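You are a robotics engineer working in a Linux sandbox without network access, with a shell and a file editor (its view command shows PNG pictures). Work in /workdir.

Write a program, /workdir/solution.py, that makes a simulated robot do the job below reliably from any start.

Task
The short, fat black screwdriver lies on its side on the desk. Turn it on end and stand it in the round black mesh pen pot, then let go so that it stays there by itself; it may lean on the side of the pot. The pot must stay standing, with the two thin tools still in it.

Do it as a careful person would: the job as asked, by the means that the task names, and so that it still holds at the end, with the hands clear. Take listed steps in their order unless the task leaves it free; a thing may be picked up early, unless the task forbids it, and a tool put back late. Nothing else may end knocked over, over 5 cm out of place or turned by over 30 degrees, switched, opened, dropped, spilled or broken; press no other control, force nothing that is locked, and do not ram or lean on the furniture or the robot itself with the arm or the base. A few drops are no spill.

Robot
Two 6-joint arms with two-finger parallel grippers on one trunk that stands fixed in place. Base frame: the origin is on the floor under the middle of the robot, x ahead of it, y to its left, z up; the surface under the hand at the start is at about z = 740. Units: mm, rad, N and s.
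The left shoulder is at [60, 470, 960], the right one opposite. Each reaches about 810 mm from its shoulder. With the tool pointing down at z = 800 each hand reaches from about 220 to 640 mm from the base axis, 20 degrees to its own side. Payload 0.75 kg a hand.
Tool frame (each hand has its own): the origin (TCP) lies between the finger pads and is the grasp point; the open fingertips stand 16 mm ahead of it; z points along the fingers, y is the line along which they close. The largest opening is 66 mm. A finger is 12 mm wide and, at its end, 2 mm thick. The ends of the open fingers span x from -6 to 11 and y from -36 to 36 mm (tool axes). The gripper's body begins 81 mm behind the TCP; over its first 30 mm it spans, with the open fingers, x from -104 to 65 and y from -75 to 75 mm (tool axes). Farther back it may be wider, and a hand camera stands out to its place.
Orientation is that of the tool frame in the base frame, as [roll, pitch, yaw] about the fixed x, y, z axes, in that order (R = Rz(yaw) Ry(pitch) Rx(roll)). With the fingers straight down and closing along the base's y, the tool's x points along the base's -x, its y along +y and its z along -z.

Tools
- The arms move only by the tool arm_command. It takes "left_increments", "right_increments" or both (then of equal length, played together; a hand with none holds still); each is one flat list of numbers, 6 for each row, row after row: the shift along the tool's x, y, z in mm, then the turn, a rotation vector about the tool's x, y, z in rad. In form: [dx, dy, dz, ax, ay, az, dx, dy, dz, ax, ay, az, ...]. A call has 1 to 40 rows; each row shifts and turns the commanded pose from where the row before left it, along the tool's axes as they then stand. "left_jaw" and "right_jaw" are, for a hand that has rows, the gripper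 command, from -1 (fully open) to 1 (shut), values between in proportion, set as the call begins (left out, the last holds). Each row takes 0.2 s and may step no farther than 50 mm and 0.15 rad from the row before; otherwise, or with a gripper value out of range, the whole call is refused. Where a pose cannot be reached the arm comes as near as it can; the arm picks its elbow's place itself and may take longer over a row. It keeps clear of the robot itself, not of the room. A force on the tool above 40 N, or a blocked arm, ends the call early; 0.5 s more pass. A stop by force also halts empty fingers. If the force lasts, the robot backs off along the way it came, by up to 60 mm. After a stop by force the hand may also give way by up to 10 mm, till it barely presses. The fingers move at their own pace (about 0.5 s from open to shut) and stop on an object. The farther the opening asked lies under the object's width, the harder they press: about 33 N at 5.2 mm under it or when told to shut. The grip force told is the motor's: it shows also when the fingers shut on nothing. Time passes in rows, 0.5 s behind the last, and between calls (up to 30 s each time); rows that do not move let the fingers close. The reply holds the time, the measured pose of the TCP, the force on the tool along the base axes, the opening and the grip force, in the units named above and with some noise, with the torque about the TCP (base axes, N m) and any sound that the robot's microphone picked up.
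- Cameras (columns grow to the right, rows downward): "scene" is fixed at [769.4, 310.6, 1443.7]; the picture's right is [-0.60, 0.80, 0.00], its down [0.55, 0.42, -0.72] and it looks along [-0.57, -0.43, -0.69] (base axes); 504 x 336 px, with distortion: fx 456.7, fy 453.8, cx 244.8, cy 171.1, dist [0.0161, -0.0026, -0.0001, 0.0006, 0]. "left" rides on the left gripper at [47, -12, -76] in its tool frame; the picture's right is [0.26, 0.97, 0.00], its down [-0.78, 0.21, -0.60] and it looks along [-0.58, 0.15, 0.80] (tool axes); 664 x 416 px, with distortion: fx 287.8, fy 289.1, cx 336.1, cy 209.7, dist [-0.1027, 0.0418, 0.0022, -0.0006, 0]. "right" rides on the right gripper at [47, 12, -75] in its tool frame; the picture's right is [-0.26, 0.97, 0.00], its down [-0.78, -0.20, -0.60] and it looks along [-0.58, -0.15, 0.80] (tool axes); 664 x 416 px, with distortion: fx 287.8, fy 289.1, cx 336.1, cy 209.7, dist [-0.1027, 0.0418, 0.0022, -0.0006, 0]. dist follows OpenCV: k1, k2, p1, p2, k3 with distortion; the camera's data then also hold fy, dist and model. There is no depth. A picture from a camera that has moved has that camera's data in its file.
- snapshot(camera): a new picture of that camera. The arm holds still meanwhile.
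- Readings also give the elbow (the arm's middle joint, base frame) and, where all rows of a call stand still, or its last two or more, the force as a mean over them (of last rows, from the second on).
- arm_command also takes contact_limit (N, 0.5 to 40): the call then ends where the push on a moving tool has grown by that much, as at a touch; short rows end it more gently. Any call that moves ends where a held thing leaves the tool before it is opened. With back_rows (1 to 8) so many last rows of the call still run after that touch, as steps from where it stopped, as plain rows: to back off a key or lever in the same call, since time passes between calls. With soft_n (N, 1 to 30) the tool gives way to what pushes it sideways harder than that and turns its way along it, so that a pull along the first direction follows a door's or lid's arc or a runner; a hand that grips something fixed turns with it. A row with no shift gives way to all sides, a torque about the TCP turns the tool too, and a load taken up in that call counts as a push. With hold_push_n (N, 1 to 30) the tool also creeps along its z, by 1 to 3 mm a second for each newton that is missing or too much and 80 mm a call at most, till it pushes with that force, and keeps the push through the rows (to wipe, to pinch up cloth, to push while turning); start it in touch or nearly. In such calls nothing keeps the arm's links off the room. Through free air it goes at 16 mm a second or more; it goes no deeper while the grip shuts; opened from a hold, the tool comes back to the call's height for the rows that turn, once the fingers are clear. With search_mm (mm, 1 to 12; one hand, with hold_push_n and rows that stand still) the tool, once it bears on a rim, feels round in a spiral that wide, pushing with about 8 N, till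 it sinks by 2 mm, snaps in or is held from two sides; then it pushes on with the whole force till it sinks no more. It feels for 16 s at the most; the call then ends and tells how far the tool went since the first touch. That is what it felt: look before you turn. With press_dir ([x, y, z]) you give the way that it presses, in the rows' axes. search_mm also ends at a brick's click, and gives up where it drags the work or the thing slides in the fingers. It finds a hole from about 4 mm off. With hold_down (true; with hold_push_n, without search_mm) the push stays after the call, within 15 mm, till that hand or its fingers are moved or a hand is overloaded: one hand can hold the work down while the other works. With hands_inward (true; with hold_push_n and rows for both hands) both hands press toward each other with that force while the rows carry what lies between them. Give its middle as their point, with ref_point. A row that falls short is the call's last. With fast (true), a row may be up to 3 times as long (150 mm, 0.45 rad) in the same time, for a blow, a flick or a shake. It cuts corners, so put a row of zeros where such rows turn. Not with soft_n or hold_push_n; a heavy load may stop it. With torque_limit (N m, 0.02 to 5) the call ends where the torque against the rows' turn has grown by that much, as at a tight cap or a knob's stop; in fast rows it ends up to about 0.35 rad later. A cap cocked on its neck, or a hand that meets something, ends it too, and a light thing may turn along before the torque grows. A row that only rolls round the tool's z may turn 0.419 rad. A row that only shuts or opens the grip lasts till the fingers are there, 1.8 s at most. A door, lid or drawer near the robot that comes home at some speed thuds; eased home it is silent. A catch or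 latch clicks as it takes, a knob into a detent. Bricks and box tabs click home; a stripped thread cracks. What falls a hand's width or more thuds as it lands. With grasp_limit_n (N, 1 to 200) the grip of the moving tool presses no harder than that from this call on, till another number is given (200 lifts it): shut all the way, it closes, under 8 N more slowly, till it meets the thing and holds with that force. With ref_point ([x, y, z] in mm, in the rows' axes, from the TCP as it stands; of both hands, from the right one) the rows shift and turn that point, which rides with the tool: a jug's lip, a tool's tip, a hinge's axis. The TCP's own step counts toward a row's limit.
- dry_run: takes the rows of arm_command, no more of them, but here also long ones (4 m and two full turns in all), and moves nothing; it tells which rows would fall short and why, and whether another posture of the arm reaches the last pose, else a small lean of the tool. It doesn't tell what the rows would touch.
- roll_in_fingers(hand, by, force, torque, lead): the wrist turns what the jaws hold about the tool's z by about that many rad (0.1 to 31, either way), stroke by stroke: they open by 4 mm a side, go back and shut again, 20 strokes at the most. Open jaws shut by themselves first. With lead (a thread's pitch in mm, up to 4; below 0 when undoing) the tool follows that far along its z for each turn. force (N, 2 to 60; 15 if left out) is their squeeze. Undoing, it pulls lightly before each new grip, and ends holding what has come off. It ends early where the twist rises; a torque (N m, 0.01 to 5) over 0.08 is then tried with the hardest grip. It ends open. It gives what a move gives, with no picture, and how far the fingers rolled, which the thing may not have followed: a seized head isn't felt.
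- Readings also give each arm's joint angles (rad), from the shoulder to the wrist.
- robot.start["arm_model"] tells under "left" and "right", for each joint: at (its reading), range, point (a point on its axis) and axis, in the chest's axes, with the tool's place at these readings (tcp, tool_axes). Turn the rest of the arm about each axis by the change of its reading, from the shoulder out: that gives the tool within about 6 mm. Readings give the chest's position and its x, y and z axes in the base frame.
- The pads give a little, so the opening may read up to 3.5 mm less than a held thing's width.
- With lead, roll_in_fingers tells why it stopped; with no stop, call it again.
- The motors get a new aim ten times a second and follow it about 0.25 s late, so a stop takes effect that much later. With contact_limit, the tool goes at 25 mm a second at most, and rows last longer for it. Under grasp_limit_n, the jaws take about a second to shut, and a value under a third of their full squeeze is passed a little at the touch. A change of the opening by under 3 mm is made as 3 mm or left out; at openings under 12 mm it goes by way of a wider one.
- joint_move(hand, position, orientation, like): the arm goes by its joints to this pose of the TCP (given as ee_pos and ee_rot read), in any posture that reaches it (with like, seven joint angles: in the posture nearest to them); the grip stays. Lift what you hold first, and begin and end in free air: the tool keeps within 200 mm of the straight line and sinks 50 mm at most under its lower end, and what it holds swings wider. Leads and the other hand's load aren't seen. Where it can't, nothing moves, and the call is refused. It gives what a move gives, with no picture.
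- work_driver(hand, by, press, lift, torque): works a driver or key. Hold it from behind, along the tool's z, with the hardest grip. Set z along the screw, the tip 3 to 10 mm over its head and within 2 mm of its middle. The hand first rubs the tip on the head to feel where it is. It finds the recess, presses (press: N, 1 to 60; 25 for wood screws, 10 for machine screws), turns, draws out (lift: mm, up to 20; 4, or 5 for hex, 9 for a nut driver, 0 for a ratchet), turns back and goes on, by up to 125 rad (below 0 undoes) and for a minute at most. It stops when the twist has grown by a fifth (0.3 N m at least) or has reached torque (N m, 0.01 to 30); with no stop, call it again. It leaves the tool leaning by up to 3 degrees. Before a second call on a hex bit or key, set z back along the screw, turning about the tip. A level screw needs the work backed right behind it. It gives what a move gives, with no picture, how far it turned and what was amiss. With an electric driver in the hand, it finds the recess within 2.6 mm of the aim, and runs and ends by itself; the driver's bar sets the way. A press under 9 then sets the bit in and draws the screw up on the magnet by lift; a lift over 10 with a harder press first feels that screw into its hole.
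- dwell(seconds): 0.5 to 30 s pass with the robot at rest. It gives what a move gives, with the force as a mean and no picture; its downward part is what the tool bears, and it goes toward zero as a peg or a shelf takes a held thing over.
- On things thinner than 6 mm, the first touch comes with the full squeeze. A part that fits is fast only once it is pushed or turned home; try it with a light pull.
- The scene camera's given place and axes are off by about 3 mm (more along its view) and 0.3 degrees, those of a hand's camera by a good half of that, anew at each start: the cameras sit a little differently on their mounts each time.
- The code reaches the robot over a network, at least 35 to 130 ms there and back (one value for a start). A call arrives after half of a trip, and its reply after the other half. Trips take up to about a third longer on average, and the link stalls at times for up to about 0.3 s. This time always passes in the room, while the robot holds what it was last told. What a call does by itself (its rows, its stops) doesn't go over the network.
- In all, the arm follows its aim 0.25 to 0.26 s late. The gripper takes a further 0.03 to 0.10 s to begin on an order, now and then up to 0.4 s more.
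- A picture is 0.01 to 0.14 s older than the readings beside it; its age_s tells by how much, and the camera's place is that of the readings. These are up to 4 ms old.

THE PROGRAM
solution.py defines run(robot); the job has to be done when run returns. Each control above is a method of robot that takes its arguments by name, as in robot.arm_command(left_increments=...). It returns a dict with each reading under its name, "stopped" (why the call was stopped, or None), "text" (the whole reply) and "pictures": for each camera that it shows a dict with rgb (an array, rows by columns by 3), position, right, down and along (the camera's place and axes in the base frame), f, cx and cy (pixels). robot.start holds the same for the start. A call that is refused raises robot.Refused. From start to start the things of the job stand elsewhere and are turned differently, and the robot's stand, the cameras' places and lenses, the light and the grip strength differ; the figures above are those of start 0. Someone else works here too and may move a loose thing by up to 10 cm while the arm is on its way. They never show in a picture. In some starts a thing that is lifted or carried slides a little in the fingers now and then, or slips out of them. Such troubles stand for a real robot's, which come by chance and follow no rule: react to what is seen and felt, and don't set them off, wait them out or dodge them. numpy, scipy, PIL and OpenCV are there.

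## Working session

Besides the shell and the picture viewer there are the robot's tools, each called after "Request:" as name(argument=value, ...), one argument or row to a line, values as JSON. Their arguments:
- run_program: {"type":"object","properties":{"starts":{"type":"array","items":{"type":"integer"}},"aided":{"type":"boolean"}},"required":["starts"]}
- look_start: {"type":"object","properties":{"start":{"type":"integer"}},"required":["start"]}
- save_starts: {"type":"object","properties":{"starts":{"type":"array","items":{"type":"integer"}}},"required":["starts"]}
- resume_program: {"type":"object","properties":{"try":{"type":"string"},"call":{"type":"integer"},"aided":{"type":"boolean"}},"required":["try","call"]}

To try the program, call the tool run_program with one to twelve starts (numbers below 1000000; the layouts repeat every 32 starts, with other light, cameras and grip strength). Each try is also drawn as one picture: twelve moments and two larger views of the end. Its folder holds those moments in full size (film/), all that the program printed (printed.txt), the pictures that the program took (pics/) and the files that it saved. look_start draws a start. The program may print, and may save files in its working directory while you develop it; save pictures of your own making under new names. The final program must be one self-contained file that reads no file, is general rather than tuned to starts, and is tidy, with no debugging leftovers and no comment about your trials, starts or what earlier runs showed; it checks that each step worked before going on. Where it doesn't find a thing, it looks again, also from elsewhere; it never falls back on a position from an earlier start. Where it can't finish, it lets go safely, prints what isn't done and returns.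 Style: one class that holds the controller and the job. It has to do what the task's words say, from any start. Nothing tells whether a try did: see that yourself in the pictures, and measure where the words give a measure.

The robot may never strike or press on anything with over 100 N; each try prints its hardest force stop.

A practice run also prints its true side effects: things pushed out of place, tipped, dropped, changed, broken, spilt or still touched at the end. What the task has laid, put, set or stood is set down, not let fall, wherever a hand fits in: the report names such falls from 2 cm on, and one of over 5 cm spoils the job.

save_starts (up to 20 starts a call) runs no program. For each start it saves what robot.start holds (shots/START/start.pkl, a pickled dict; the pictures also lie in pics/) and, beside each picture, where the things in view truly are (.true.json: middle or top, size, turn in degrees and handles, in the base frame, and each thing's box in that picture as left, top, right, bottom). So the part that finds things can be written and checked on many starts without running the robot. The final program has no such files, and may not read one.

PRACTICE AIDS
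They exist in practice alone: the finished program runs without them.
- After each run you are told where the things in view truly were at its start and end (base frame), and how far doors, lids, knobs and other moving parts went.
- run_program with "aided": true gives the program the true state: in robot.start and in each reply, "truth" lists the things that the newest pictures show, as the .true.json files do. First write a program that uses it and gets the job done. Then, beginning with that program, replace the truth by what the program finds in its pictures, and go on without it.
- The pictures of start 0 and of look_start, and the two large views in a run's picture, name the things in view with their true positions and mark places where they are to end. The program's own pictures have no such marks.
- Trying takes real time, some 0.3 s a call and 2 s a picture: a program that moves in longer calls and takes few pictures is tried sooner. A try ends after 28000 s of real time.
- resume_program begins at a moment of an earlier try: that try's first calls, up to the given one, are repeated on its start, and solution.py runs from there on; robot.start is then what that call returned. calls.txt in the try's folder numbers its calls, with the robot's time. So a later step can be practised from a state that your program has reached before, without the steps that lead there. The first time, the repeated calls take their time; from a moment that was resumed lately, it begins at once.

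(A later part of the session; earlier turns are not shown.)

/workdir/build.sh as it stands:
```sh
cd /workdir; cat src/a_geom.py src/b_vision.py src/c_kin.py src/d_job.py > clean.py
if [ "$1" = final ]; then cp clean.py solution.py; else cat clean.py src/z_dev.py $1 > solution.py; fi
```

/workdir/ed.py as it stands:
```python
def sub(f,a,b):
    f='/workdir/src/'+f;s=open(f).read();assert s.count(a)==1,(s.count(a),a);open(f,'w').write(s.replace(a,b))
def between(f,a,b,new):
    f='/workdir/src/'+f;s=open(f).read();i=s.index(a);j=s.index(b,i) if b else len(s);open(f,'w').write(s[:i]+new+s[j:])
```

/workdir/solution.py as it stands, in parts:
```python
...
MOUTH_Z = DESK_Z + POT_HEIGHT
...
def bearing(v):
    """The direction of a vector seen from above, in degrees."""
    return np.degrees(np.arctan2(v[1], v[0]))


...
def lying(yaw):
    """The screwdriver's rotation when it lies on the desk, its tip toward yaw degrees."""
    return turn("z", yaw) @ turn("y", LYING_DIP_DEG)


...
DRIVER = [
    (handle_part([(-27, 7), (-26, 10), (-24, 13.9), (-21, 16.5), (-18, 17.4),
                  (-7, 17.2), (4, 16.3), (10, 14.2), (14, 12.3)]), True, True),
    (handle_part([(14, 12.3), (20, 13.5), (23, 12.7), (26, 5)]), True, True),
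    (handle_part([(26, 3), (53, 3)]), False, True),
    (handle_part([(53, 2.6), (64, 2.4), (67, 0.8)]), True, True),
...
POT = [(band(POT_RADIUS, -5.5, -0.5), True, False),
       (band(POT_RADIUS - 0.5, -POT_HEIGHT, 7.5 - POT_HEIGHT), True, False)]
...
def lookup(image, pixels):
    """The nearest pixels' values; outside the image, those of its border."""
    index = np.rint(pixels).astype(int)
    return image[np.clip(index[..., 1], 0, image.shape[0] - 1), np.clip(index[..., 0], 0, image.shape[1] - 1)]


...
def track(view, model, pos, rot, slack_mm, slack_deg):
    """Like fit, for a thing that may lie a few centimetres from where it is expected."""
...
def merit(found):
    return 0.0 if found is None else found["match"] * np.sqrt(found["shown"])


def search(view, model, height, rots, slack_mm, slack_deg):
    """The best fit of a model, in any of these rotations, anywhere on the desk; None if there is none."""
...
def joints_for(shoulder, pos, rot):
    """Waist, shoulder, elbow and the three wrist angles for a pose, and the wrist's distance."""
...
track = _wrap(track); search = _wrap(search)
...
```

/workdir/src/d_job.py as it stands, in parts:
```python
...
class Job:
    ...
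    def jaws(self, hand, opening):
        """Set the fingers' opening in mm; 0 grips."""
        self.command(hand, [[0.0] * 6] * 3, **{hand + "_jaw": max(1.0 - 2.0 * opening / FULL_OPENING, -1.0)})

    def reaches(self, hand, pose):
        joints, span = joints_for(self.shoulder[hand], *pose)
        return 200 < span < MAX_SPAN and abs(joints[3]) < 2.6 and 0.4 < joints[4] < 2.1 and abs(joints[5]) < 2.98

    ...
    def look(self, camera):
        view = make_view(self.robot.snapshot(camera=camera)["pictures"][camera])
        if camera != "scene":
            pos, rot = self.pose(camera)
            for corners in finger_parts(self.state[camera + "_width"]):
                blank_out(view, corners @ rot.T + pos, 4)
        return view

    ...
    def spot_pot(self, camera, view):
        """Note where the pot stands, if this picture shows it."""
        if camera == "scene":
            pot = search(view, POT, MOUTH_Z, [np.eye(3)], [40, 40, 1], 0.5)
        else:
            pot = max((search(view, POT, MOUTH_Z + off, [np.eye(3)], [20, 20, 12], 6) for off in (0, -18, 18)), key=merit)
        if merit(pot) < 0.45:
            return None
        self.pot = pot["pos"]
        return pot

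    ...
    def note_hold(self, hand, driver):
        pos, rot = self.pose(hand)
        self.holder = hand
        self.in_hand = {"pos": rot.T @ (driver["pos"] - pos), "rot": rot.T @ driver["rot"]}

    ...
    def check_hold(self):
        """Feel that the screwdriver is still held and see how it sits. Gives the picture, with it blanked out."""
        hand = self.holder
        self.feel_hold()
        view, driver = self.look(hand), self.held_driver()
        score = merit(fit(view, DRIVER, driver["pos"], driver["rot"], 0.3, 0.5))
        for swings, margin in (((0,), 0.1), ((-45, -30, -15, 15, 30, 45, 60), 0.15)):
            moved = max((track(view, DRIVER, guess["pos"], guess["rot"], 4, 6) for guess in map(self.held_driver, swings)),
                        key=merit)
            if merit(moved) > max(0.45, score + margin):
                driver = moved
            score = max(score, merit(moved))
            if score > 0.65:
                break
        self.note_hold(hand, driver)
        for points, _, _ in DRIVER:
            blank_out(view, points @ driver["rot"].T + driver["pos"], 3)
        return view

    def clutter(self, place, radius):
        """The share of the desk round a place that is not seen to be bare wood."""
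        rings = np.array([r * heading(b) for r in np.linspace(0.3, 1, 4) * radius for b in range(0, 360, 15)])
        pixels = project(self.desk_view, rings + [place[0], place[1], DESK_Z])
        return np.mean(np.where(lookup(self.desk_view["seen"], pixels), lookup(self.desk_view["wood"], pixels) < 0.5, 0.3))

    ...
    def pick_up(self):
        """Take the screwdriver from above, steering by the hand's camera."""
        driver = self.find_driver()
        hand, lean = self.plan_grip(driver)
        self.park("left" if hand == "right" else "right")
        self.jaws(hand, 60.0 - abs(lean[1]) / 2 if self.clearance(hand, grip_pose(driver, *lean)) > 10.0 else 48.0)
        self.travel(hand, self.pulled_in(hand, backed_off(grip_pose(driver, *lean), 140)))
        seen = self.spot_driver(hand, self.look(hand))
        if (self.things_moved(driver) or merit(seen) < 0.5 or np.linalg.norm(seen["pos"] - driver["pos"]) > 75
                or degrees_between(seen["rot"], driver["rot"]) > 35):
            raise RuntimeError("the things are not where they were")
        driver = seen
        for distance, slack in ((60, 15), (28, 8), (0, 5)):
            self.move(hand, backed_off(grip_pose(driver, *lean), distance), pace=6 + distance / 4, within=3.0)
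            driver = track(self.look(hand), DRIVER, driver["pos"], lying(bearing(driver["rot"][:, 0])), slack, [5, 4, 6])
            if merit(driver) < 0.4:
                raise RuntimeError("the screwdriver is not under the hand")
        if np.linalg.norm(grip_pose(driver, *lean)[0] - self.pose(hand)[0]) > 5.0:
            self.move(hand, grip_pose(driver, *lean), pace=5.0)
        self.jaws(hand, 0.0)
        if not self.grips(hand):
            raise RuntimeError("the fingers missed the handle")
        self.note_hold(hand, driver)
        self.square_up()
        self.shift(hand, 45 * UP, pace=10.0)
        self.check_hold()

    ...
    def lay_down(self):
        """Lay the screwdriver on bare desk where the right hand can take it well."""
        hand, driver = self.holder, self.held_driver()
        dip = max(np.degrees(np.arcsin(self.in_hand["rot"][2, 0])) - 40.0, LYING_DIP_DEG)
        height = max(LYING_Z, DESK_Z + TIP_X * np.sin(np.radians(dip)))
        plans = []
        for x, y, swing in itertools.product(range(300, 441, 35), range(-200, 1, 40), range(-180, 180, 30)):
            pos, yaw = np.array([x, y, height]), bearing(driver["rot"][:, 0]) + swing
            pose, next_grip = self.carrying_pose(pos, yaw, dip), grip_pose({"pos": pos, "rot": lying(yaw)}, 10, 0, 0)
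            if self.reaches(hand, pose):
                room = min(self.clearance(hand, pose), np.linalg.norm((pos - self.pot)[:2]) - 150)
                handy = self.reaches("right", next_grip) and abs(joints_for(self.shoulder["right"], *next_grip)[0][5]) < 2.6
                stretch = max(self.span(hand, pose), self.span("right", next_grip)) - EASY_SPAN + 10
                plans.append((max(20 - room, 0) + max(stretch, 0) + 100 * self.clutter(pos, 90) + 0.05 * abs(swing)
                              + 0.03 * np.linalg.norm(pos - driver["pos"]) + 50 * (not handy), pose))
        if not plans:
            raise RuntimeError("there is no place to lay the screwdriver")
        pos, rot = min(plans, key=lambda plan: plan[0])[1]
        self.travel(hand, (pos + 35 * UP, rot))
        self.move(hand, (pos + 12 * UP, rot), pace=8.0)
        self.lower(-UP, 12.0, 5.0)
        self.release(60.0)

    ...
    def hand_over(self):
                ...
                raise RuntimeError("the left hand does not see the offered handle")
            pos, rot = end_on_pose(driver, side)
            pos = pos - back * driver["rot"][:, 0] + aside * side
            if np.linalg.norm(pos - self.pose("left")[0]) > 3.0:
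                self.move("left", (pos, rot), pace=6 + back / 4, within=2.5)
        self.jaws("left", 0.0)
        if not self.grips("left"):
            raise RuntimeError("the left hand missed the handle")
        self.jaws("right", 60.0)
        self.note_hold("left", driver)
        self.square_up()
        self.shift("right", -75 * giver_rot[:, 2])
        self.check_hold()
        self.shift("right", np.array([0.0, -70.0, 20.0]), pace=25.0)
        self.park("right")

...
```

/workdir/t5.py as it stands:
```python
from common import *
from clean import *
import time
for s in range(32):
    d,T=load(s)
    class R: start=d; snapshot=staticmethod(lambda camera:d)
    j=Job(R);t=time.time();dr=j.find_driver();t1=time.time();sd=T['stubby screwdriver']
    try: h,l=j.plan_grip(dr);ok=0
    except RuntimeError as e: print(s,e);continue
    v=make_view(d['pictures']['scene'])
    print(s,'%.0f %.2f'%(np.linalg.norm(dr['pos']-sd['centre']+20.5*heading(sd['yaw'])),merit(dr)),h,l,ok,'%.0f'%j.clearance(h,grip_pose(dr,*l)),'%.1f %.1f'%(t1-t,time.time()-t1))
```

Request:
run_program(
  starts=[41,32,36,38,39,42],
  aided=true,
)

```text
start 41: the program ran to its end; ended at 107 s after 88 calls; force stops 0; side effects: none; picture: runs/018_start41/film.png
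truly, at the start (base frame, mm): stubby screwdriver middle [341.0, -209.0, 756.0], turned -9.0 degrees; pen pot middle [430.0, 100.0, 789.0], turned 90.0 degrees; fibreglass brush middle [419.0, 108.0, 803.0], turned 90.0 degrees; pin vice middle [441.0, 92.0, 803.0], turned 90.0 degrees
truly, at the end (base frame, mm): stubby screwdriver middle [431.0, 110.0, 792.0], turned -146.0 degrees; pen pot middle [433.0, 112.0, 789.0], turned 92.0 degrees; fibreglass brush middle [415.0, 119.0, 804.0], turned 76.0 degrees; pin vice middle [451.0, 103.0, 804.0], turned 85.0 degrees; lid middle [590.0, -400.0, 813.0], turned 90.0 degrees; glue bottle cap middle [560.0, -500.0, 820.0], turned 90.0 degrees; tin of grey paint middle [590.0, -400.0, 775.0], turned 90.0 degrees; glue bottle middle [560.0, -500.0, 783.0], turned 90.0 degrees; degreaser bottle cap middle [420.0, -700.0, 872.0], turned 102.0 degrees
truly, parts that move: right catch of the spares tub turns from 0 (shut) to 90 (open) degrees: -0 at the start, -0 to -0 on the way, -0 at the end; tweezer arm turns from 0 (shut) to 5 (open) degrees: 0 at the start, 0 to 0 on the way, 0 at the end
PLAN ('right', (12, 0, 0))
Setback: the screwdriver is not under the hand
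PLAN ('right', (12, 0, 0))
GAP 30.8 [427.0, 100.0, 825.0]
GAP -1.5 [431.0, 105.0, 792.0]
BLOB 0.99
Done: the screwdriver stands in the pot.

start 32: the program ran to its end; ended at 92 s after 74 calls; force stops 0; side effects: none; picture: runs/018_start32/film.png
truly, at the start (base frame, mm): stubby screwdriver middle [351.0, -127.0, 756.0], turned 8.0 degrees; pen pot middle [480.0, 100.0, 789.0], turned 90.0 degrees; fibreglass brush middle [469.0, 108.0, 803.0], turned 90.0 degrees; pin vice middle [491.0, 92.0, 803.0], turned 90.0 degrees; lid middle [640.0, -400.0, 813.0], turned 90.0 degrees; tin of grey paint middle [640.0, -400.0, 775.0], turned 90.0 degrees; jeweller's screwdriver middle [676.0, -84.0, 746.0], turned 93.0 degrees; glue bottle cap middle [610.0, -500.0, 820.0], turned 90.0 degrees; axle punch middle [672.0, 104.0, 746.0], turned 117.0 degrees
truly, at the end (base frame, mm): stubby screwdriver middle [474.0, 111.0, 792.0], turned -161.0 degrees; pen pot middle [478.0, 109.0, 789.0], turned 87.0 degrees; fibreglass brush middle [459.0, 120.0, 805.0], turned 89.0 degrees; pin vice middle [492.0, 98.0, 804.0], turned 91.0 degrees; lid middle [640.0, -400.0, 813.0], turned 90.0 degrees; glue bottle cap middle [610.0, -500.0, 820.0], turned 90.0 degrees; degreaser bottle cap middle [470.0, -700.0, 872.0], turned 102.0 degrees; tin of grey paint middle [640.0, -400.0, 775.0], turned 90.0 degrees
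truly, parts that move: tweezer arm turns from 0 (shut) to 5 (open) degrees: 0 at the start, 0 to 0 on the way, 0 at the end; right catch of the spares tub turns from 0 (shut) to 90 (open) degrees: -0 at the start, -0 to -0 on the way, -0 at the end
PLAN ('right', (12, 0, 0))
GAP 29.0 [478.0, 101.0, 823.0]
GAP -1.2 [474.0, 107.0, 792.0]
BLOB 1.00
Done: the screwdriver stands in the pot.

start 36: the program ran to its end; ended at 84 s after 71 calls; force stops 0; side effects: none; picture: runs/018_start36/film.png
truly, at the start (base frame, mm): stubby screwdriver middle [309.0, -212.0, 756.0], turned -109.0 degrees; pen pot middle [430.0, 50.0, 789.0], turned 90.0 degrees; fibreglass brush middle [419.0, 58.0, 803.0], turned 90.0 degrees; pin vice middle [441.0, 42.0, 803.0], turned 90.0 degrees; lid middle [590.0, -450.0, 813.0], turned 90.0 degrees; tin of grey paint middle [590.0, -450.0, 775.0], turned 90.0 degrees; jeweller's screwdriver middle [626.0, -134.0, 746.0], turned 93.0 degrees; jeweller's screwdriver middle [650.0, -120.0, 746.0], turned 97.0 degrees; jeweller's screwdriver middle [678.0, -135.0, 746.0], turned 91.0 degrees
truly, at the end (base frame, mm): stubby screwdriver middle [425.0, 57.0, 792.0], turned -150.0 degrees; pen pot middle [429.0, 58.0, 789.0], turned 90.0 degrees; spray bottle middle [390.0, 625.0, 875.0], turned 180.0 degrees; fibreglass brush middle [410.0, 68.0, 804.0], turned 108.0 degrees; lid middle [590.0, -450.0, 813.0], turned 90.0 degrees; pin vice middle [446.0, 51.0, 803.0], turned 81.0 degrees; glue bottle cap middle [560.0, -550.0, 820.0], turned 90.0 degrees; tin of grey paint middle [590.0, -450.0, 775.0], turned 90.0 degrees; glue bottle middle [560.0, -550.0, 783.0], turned 90.0 degrees
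truly, parts that move: spray bottle trigger turns from 0 (shut) to 20 (open) degrees: -0 at the start, -0 to -0 on the way, -0 at the end; tweezer arm turns from 0 (shut) to 5 (open) degrees: 0 at the start, 0 to 0 on the way, 0 at the end
PLAN ('right', (6, 0, 0))
GAP 30.4 [426.0, 49.0, 824.0]
GAP -1.4 [429.0, 49.0, 792.0]
BLOB 0.93
Done: the screwdriver stands in the pot.

start 38: the program ran to its end; ended at 100 s after 79 calls; force stops 0; side effects: none; picture: runs/018_start38/film.png
truly, at the start (base frame, mm): stubby screwdriver middle [398.0, -233.0, 756.0], turned 166.0 degrees; pen pot middle [380.0, 100.0, 789.0], turned 90.0 degrees; fibreglass brush middle [369.0, 109.0, 803.0], turned 90.0 degrees; pin vice middle [391.0, 92.0, 803.0], turned 90.0 degrees; lid middle [540.0, -400.0, 813.0], turned 90.0 degrees; axle punch middle [572.0, 104.0, 746.0], turned 117.0 degrees; brass wheel gauge middle [579.0, 42.0, 745.0], turned 78.0 degrees; jeweller's screwdriver middle [576.0, -84.0, 746.0], turned 93.0 degrees; black tool tray middle [600.0, 74.0, 749.0], turned 95.0 degrees; tin of grey paint middle [540.0, -400.0, 775.0], turned 90.0 degrees; jeweller's screwdriver middle [600.0, -69.0, 746.0], turned 97.0 degrees
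truly, at the end (base frame, mm): stubby screwdriver middle [377.0, 98.0, 792.0], turned -123.0 degrees; pen pot middle [378.0, 102.0, 789.0], turned 89.0 degrees; fibreglass brush middle [365.0, 114.0, 803.0], turned 79.0 degrees; lid middle [540.0, -400.0, 813.0], turned 90.0 degrees; glue bottle cap middle [510.0, -500.0, 820.0], turned 90.0 degrees; pin vice middle [396.0, 92.0, 804.0], turned 63.0 degrees; spray bottle trigger middle [376.0, 675.0, 965.0], turned to -0.0 degrees (shut 0.0, open 20.0); tin of grey paint middle [540.0, -400.0, 775.0], turned 90.0 degrees; glue bottle middle [510.0, -500.0, 783.0], turned 90.0 degrees; degreaser bottle cap middle [370.0, -700.0, 872.0], turned 102.0 degrees; spray bottle middle [340.0, 675.0, 875.0], turned -180.0 degrees; bottle of degreaser middle [370.0, -700.0, 808.0], turned 102.0 degrees
truly, parts that move: spray bottle trigger turns from 0 (shut) to 20 (open) degrees: -0 at the start, -0 to -0 on the way, -0 at the end; left catch of the spares tub turns from 0 (shut) to 90 (open) degrees: -0 at the start, -0 to -0 on the way, -0 at the end; right catch of the spares tub turns from 0 (shut) to 90 (open) degrees: -0 at the start, -0 to -0 on the way, -0 at the end; tweezer arm turns from 0 (shut) to 5 (open) degrees: 0 at the start, 0 to 0 on the way, 0 at the end
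PLAN ('right', (12, 0, 0))
GAP 27.1 [376.0, 101.0, 822.0]
GAP -2.1 [378.0, 97.0, 792.0]
BLOB 0.99
Done: the screwdriver stands in the pot.

start 39: the program ran to its end; ended at 92 s after 70 calls; force stops 0; side effects: none; picture: runs/018_start39/film.png
truly, at the start (base frame, mm): stubby screwdriver middle [328.0, -176.0, 756.0], turned 104.0 degrees; pen pot middle [380.0, 150.0, 789.0], turned 90.0 degrees; fibreglass brush middle [369.0, 159.0, 803.0], turned 90.0 degrees; pin vice middle [391.0, 142.0, 803.0], turned 90.0 degrees; lid middle [540.0, -350.0, 813.0], turned 90.0 degrees; axle punch middle [572.0, 154.0, 746.0], turned 117.0 degrees; brass wheel gauge middle [579.0, 92.0, 745.0], turned 78.0 degrees; black tool tray middle [600.0, 124.0, 749.0], turned 95.0 degrees; tin of grey paint middle [540.0, -350.0, 775.0], turned 90.0 degrees; jeweller's screwdriver middle [576.0, -34.0, 746.0], turned 93.0 degrees; tweezer arm middle [622.0, 123.0, 747.0], turned to 0.0 degrees (shut 0.0, open 5.0); steel tweezers middle [627.0, 126.0, 747.0], turned 99.0 degrees; jeweller's screwdriver middle [600.0, -19.0, 746.0], turned 97.0 degrees; jeweller's screwdriver middle [628.0, -35.0, 746.0], turned 91.0 degrees
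truly, at the end (base frame, mm): stubby screwdriver middle [377.0, 161.0, 792.0], turned -144.0 degrees; pen pot middle [379.0, 163.0, 789.0], turned 90.0 degrees; fibreglass brush middle [362.0, 171.0, 804.0], turned 116.0 degrees; pin vice middle [397.0, 152.0, 804.0], turned 94.0 degrees; glue bottle cap middle [510.0, -450.0, 820.0], turned 90.0 degrees; lid middle [540.0, -350.0, 813.0], turned 90.0 degrees; glue bottle middle [510.0, -450.0, 783.0], turned 90.0 degrees; degreaser bottle cap middle [370.0, -650.0, 872.0], turned 102.0 degrees; tin of grey paint middle [540.0, -350.0, 775.0], turned 90.0 degrees; bottle of degreaser middle [370.0, -650.0, 808.0], turned 102.0 degrees; spray bottle trigger middle [376.0, 725.0, 965.0], turned to -0.0 degrees (shut 0.0, open 20.0); axle punch middle [572.0, 154.0, 746.0], turned 117.0 degrees; spray bottle middle [340.0, 725.0, 875.0], turned -180.0 degrees
truly, parts that move: tweezer arm turns from 0 (shut) to 5 (open) degrees: 0 at the start, 0 to 0 on the way, 0 at the end; spray bottle trigger turns from 0 (shut) to 20 (open) degrees: -0 at the start, -0 to -0 on the way, -0 at the end; left catch of the spares tub turns from 0 (shut) to 90 (open) degrees: -0 at the start, -0 to -0 on the way, -0 at the end; right catch of the spares tub turns from 0 (shut) to 90 (open) degrees: -0 at the start, -0 to -0 on the way, -0 at the end
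PLAN ('right', (12, 0, 0))
GAP 30.4 [379.0, 152.0, 824.0]
GAP -0.9 [379.0, 158.0, 792.0]
BLOB 0.99
Done: the screwdriver stands in the pot.

start 42: the program ran to its end; ended at 153 s after 113 calls; force stops 0; side effects: none; picture: runs/018_start42/film.png
truly, at the start (base frame, mm): stubby screwdriver middle [315.0, -78.0, 756.0], turned 148.0 degrees; pen pot middle [380.0, 100.0, 789.0], turned 90.0 degrees; fibreglass brush middle [369.0, 109.0, 803.0], turned 90.0 degrees; pin vice middle [391.0, 92.0, 803.0], turned 90.0 degrees; axle punch middle [572.0, 104.0, 746.0], turned 117.0 degrees; brass wheel gauge middle [579.0, 42.0, 745.0], turned 78.0 degrees; black tool tray middle [600.0, 74.0, 749.0], turned 95.0 degrees; tweezer arm middle [622.0, 73.0, 747.0], turned to 0.0 degrees (shut 0.0, open 5.0); jeweller's screwdriver middle [576.0, -84.0, 746.0], turned 93.0 degrees; steel tweezers middle [627.0, 76.0, 747.0], turned 99.0 degrees
truly, at the end (base frame, mm): stubby screwdriver middle [375.0, 111.0, 792.0], turned -157.0 degrees; pen pot middle [377.0, 112.0, 789.0], turned 91.0 degrees; fibreglass brush middle [360.0, 120.0, 804.0], turned 96.0 degrees; pin vice middle [395.0, 103.0, 804.0], turned 111.0 degrees; lid middle [540.0, -400.0, 813.0], turned 90.0 degrees; glue bottle cap middle [510.0, -500.0, 820.0], turned 90.0 degrees; tin of grey paint middle [540.0, -400.0, 775.0], turned 90.0 degrees; glue bottle middle [510.0, -500.0, 783.0], turned 90.0 degrees; degreaser bottle cap middle [370.0, -700.0, 872.0], turned 102.0 degrees; bottle of degreaser middle [370.0, -700.0, 808.0], turned 102.0 degrees
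truly, parts that move: tweezer arm turns from 0 (shut) to 5 (open) degrees: 0 at the start, 0 to 0 on the way, 0 at the end; right catch of the spares tub turns from 0 (shut) to 90 (open) degrees: -0 at the start, -0 to -0 on the way, -0 at the end
PLAN ('right', (12, 0, 0))
Setback: the screwdriver is not under the hand
PLAN ('right', (6, 0, 0))
Setback: the things are not where they were
PLAN ('right', (6, 0, 0))
GAP 29.7 [376.0, 102.0, 824.0]
GAP -2.0 [376.0, 106.0, 792.0]
BLOB 1.00
Done: the screwdriver stands in the pot.
```

```bash
cd /workdir && ./lg 18 41 | grep -B7 -A2 Setback | cut -c1-130; echo; ./lg 18 42 | sed -n 9,52p | cut -c1-130
```

```text
 #2 search spot_driver right[1] drv [335.6 -239.8 746.4] az -4 el -2 m 1.00 s 1.00 
 [2] TRUE drv [320.7 -205.9 756] tilt 0 pot [430 100] 0
 #3 search spot_pot scene[2] pot [432.8 98.2 838.4] az 64 el 90 m 0.69 s 0.79 
 #4 search spot_driver scene[2] drv [323.8 -206.7 755.4] az -9 el -6 m 0.98 s 1.00 
 move r t11.6 5 [342.5 -240 813.7] err [-0.1 0.3 0.3] 0.2 F [2.6 1.2 6.1] w 60.1
 [3] TRUE drv [371.5 -178.3 756] tilt 0 pot [430 100] 0
 #5 track pick_up right[3] drv [334.4 -207 749.8] az 1 el -6 m 0.02 s 0.87 d [-1.1 32.7 3.4]
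Setback: the screwdriver is not under the hand
 move r t15.2 6 [353.5 -241.9 869.5] err [-0.6 -0.1 -1.5] 0.5 F [-1.9 0.1 -8.6] w 60.1
 [4] TRUE drv [373.5 -176.5 756] tilt 0 pot [430 100] 0

 #2 search spot_driver right[1] drv [333.2 -98 751.6] az 146 el -6 m 1.00 s 1.00 
 [2] TRUE drv [332.2 -88.9 756] tilt 0 pot [380 100] 0
 #3 search spot_pot scene[2] pot [388.5 97.2 838.8] az -1 el 90 m 0.72 s 0.89 
 #4 search spot_driver scene[2] drv [342.3 -91.7 755.5] az 147 el -6 m 0.99 s 1.00 
 move r t13.7 5 [326.3 -95.7 818.3] err [-1.1 -1.7 -0.3] 0.4 F [1.8 3.6 5.7] w 60.1
 [3] TRUE drv [393.9 -65.1 756] tilt 23 pot [380 100] 0
 #5 track pick_up right[3] drv [347.3 -77.1 759.6] az 141 el -5 m 0.19 s 0.98 d [14.1 20.9 8]
Setback: the screwdriver is not under the hand
 move r t17.3 6 [315.6 -89.3 871.2] err [-0.7 -0.3 -4.6] 0.6 F [1.0 -2.7 -8.7] w 60.1
 [4] TRUE drv [426.7 -54.6 756] tilt 0 pot [380 100] 0
 #6 search spot_pot scene[4] pot [388.6 97.2 838.8] az 4 el 90 m 0.74 s 0.89 
 #7 search spot_driver scene[4] drv [215.2 -72.5 755.5] az -179 el -6 m 0.44 s 1.00 
 travel r t23.4 22 [289.4 -327.7 1035.2] err [-0.6 1.3 5.2] 1.4 F [12.4 6.8 3.4] w 60.1
 [5] TRUE drv [426.7 -54.6 756] tilt 0 pot [380 100] 0
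 #8 search spot_pot scene[5] pot [388.5 97.3 838.7] az 1 el 90 m 0.72 s 0.89 
 #9 search spot_driver scene[5] drv [436.5 -57.6 755.5] az 154 el -6 m 0.97 s 0.51 
 travel r t26.0 5 [297.2 -332.7 997.2] err [-2.8 -2.7 -2.8] 0.7 F [-10.8 -5.1 -6.1] w 60.1
 [6] TRUE drv [426.7 -54.6 756] tilt 0 pot [380 100] 0
 #10 search spot_pot right[6] pot [591 -419.8 851] az 34 el 82 m 0.41 s 1.00 
 #11 search spot_pot right[6] pot [591.1 -428.9 834] az -174 el 83 m 0.37 s 1.00 
 #12 search spot_pot right[6] pot [580.6 -420.8 861.1] az 14 el 85 m 0.48 s 0.90 
 #13 search spot_driver right[6] drv [644.9 -579.9 755.2] az -19 el -7 m 0.38 s 1.00 
 travel r t29.0 8 [298.7 -179.4 997.9] err [-1.3 0.6 -2.1] 0.4 F [-10.6 -12.2 -5.7] w 60.1
 [7] TRUE drv [426.7 -54.6 756] tilt 0 pot [380 100] 0
 #14 search spot_pot right[7] pot [360.9 18.7 831.7] az 74 el 79 m 0.52 s 0.37 
 #15 search spot_pot right[7] pot [364 30.7 815.4] az 70 el 81 m 0.52 s 0.37 
 #16 search spot_pot right[7] pot [357.9 7.9 849.9] az 101 el 78 m 0.51 s 0.32 
 #17 search spot_driver right[7] drv [613.4 -448.6 755.3] az -38 el -7 m 0.80 s 0.45 
 travel r t32.3 7 [284.9 -51.9 999.6] err [-1.7 -1.7 -0.4] 0.1 F [-12.1 -18.6 -6.9] w 60.1
 move r t33.1 1 [286.9 -49.2 999.9] err [0.3 1 -0.1] 0.1 F [-13.6 -20.2 -7.6] w 60.1
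 [8] TRUE drv [426.7 -54.6 756] tilt 0 pot [380 100] 0
 #18 search spot_pot right[8] pot [604.3 -131 823.4] az 25 el 87 m 0.23 s 1.00 
 #19 search spot_pot right[8] pot [608 -118.5 823.1] az 57 el 82 m 0.25 s 1.00 
 #20 search spot_pot right[8] pot [492.9 14.6 853] az -162 el 81 m 0.24 s 0.75 
 #21 search spot_driver right[8] drv [425.3 -67.9 752.2] az 154 el -7 m 0.99 s 1.00 
PLAN ('right' (6 0 0))
 jaws right 60.0 60.1 0.2
 travel r t40.9 23 [431.8 -71.3 902] err [4.3 -0.7 1.6] 0.4 F [-13.7 -15.1 -0.6] w 60.1
 [9] TRUE drv [426.7 -54.6 756] tilt 0 pot [380 100] 0
 #22 search spot_driver right[9] drv [426 -62.6 750.7] az 153 el -6 m 0.91 s 1.00 
 [10] TRUE drv [426.7 -54.6 756] tilt 0 pot [380 100] 0
 #23 search spot_pot scene[10] pot [388.6 97.1 838.8] az -9 el 90 m 0.72 s 0.89 
 #24 search spot_driver scene[10] drv [436.6 -57.7 755.5] az 154 el -6 m 0.97 s 0.51 
Setback: the things are not where they were
```

```bash
cd /workdir && python3 - <<'E'
from ed import *
D='d_job.py'
sub(D,'''        if merit(pot) < 0.45:
            return None''','''        expected = pot is not None and self.pot is not None and np.linalg.norm(pot["pos"] - self.pot) < 60
        if merit(pot) < (0.45 if expected else 0.55):
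            return None''')
sub(D,'''"""Note where the pot stands, if this picture shows it."""''','''"""Note where the pot stands, if this picture shows it. In a new place it has to show more clearly."""''')
sub(D,'''        self.jaws("right", 60.0)
        self.note_hold("left", driver)
''','''        self.note_hold("left", driver)
        self.jaws("right", 60.0)
''')
E
sh build.sh final; awk 'length>120{print FILENAME":"FNR": "length}' src/[a-d]*.py; python3 -m pyflakes solution.py 2>&1 | head; wc solution.py; grep -n "open(\|pickle\|truth" solution.py; python3 t5.py 2>&1 | tail -34 | cut -c1-110
```

```text
src/d_job.py:191: 122
src/d_job.py:250: 123
src/d_job.py:266: 123
src/d_job.py:303: 121
src/d_job.py:341: 124
python3.13: No module named pyflakes
  933  5778 46860 solution.py
0 5 0.99 right (12, 0, 0) 0 24 0.8 0.2
1 5 0.98 right (12, 0, 0) 0 24 0.5 0.2
2 5 1.00 right (0, 0, 0) 0 12 0.6 0.2
3 3 0.98 right (0, -16, 0) 0 22 0.8 0.2
4 5 0.99 right (6, 0, 0) 0 25 1.3 0.1
5 13 1.00 right (12, 0, 0) 0 24 1.0 0.2
6 3 0.93 right (12, 0, 0) 0 24 0.7 0.2
7 5 1.00 right (12, 0, 0) 0 24 0.8 0.2
8 6 0.98 right (0, 8, 0) 0 24 0.7 0.2
9 8 0.97 right (12, 0, 0) 0 24 0.9 0.2
10 4 1.00 right (12, 0, 0) 0 24 0.6 0.2
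11 4 0.88 right (12, -24, 0) 0 19 0.9 0.1
12 7 0.98 right (12, 0, 0) 0 24 0.6 0.2
13 1 1.00 right (20, 8, 0) 0 22 0.6 0.2
14 5 0.98 right (12, -8, 0) 0 22 0.7 0.2
15 3 0.98 right (12, 0, 0) 0 24 0.8 0.2
16 3 1.00 right (12, 0, 0) 0 24 0.6 0.2
17 3 0.98 right (12, 0, 0) 0 24 0.9 0.2
18 6 0.99 right (12, -8, 0) 0 11 0.6 0.2
19 3 0.96 right (12, 0, 0) 0 24 0.7 0.1
20 7 0.93 right (0, 0, 0) 0 21 1.4 0.2
21 7 0.97 right (12, 8, 0) 0 22 1.2 0.1
22 5 1.00 right (12, -8, 0) 0 22 0.9 0.2
23 6 0.98 right (12, 0, 0) 0 24 0.7 0.2
24 3 0.95 right (6, 0, 0) 0 25 0.6 0.2
25 2 1.00 right (12, 8, 0) 0 22 0.6 0.1
26 5 0.98 right (6, 0, 0) 0 25 0.7 0.2
27 4 1.00 right (12, 0, 0) 0 24 1.0 0.2
28 8 1.00 right (0, 16, 0) 0 22 0.6 0.2
29 2 1.00 right (6, 0, 0) 0 24 0.8 0.2
30 3 0.99 right (12, -8, 0) 0 22 1.1 0.2
31 8 0.98 right (12, 0, 0) 0 24 1.8 0.2
```

```bash
cd /workdir && python3 - <<'E'
from ed import *
D='d_job.py'
sub(D,'''            pot = max((search(view, POT, MOUTH_Z + off, [np.eye(3)], [20, 20, 12], 6) for off in (0, -18, 18)), key=merit)''',
'''            pot = max((search(view, POT, MOUTH_Z + off, [np.eye(3)], [20, 20, 12], 6)
                       for off in (0, -18, 18)), key=merit)''')
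sub(D,'''            moved = max((track(view, DRIVER, guess["pos"], guess["rot"], 4, 6) for guess in map(self.held_driver, swings)),
                        key=merit)''','''            moved = max((track(view, DRIVER, guess["pos"], guess["rot"], 4, 6)
                         for guess in map(self.held_driver, swings)), key=merit)''')
sub(D,'''        return np.mean(np.where(lookup(self.desk_view["seen"], pixels), lookup(self.desk_view["wood"], pixels) < 0.5, 0.3))''',
'''        covered = lookup(self.desk_view["wood"], pixels) < 0.5
        return np.mean(np.where(lookup(self.desk_view["seen"], pixels), covered, 0.3))''')
sub(D,'''            driver = track(self.look(hand), DRIVER, driver["pos"], lying(bearing(driver["rot"][:, 0])), slack, [5, 4, 6])''',
'''            flat = lying(bearing(driver["rot"][:, 0]))
            driver = track(self.look(hand), DRIVER, driver["pos"], flat, slack, [5, 4, 6])''')
sub(D,'''                handy = self.reaches("right", next_grip) and abs(joints_for(self.shoulder["right"], *next_grip)[0][5]) < 2.6''',
'''                wrist_roll = joints_for(self.shoulder["right"], *next_grip)[0][5]
                handy = self.reaches("right", next_grip) and abs(wrist_roll) < 2.6''')
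E
sh build.sh final; awk 'length>120{print FILENAME":"FNR": "length}' solution.py; python3 - <<'E'
import ast,re,collections
s=open('/workdir/solution.py').read();t=ast.parse(s)
words=collections.Counter(re.findall(r'[A-Za-z_]\w*',s))
names=[n.name for n in ast.walk(t) if isinstance(n,(ast.FunctionDef,ast.ClassDef))]+[x.id for n in t.body if isinstance(n,ast.Assign) for x in ast.walk(n.targets[0]) if isinstance(x,ast.Name)]
print('unused',[n for n in names if words[n]<2])
for f in ast.walk(t):
    if isinstance(f,ast.FunctionDef):
        st={x.id for x in ast.walk(f) if isinstance(x,ast.Name) and isinstance(x.ctx,ast.Store)}|{a.arg for a in f.args.args}
        ld={x.id for x in ast.walk(f) if isinstance(x,ast.Name) and isinstance(x.ctx,ast.Load)}
        if st-ld-{'_'}: print(f.name,st-ld-{'_'})
L=s.split('\n')
for i,l in enumerate(L):
    if re.match(r'(def|class) ',l) and not (L[i-1]==L[i-2]=='' and L[i-3]!=''): print('spacing',i+1,l)
print([l.strip() for l in L if '#' in l])
E
```

```text
unused ['__init__']
['# The robot.', 'EASY_SPAN, MAX_SPAN = 555.0, 592.0  # from shoulder to wrist; a stretched arm reads its friction as force', 'JOINT_FRICTION = np.array([2.5, 15.0, 5.0, 2.5, 4.0, 2.0]) * 1e-3  # by how much a moving joint trails its aim', 'PINCH = np.array([0.0, 0.0, 7.0])  # where the pads bear on the handle, in the tool frame', "# The screwdriver's frame: origin in the middle of the handle, x toward the tip,", "# z across the handle's thinner way, which is up when it lies on the desk.", 'HANDLE_WIDTH = 32.3  # the fingers read more across its wider way and less across its thinner way', "# The pot's frame: origin in the middle of its mouth, z up.", '# A model is a list of convex parts: (points, shows an outline, hides what is behind it).', '# The hand without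 its fingers, in the tool frame: rail, bracket, camera and wrist.', '# Moving', '# Looking', '# Picking up', '# Handing over', "# The two arms' readings disagree by centimetres, so the left hand steers by its own camera.", '# Standing it in the pot', '# The handle wedges between the crossed tools; turning it rolls them aside.', '# The whole job']
```

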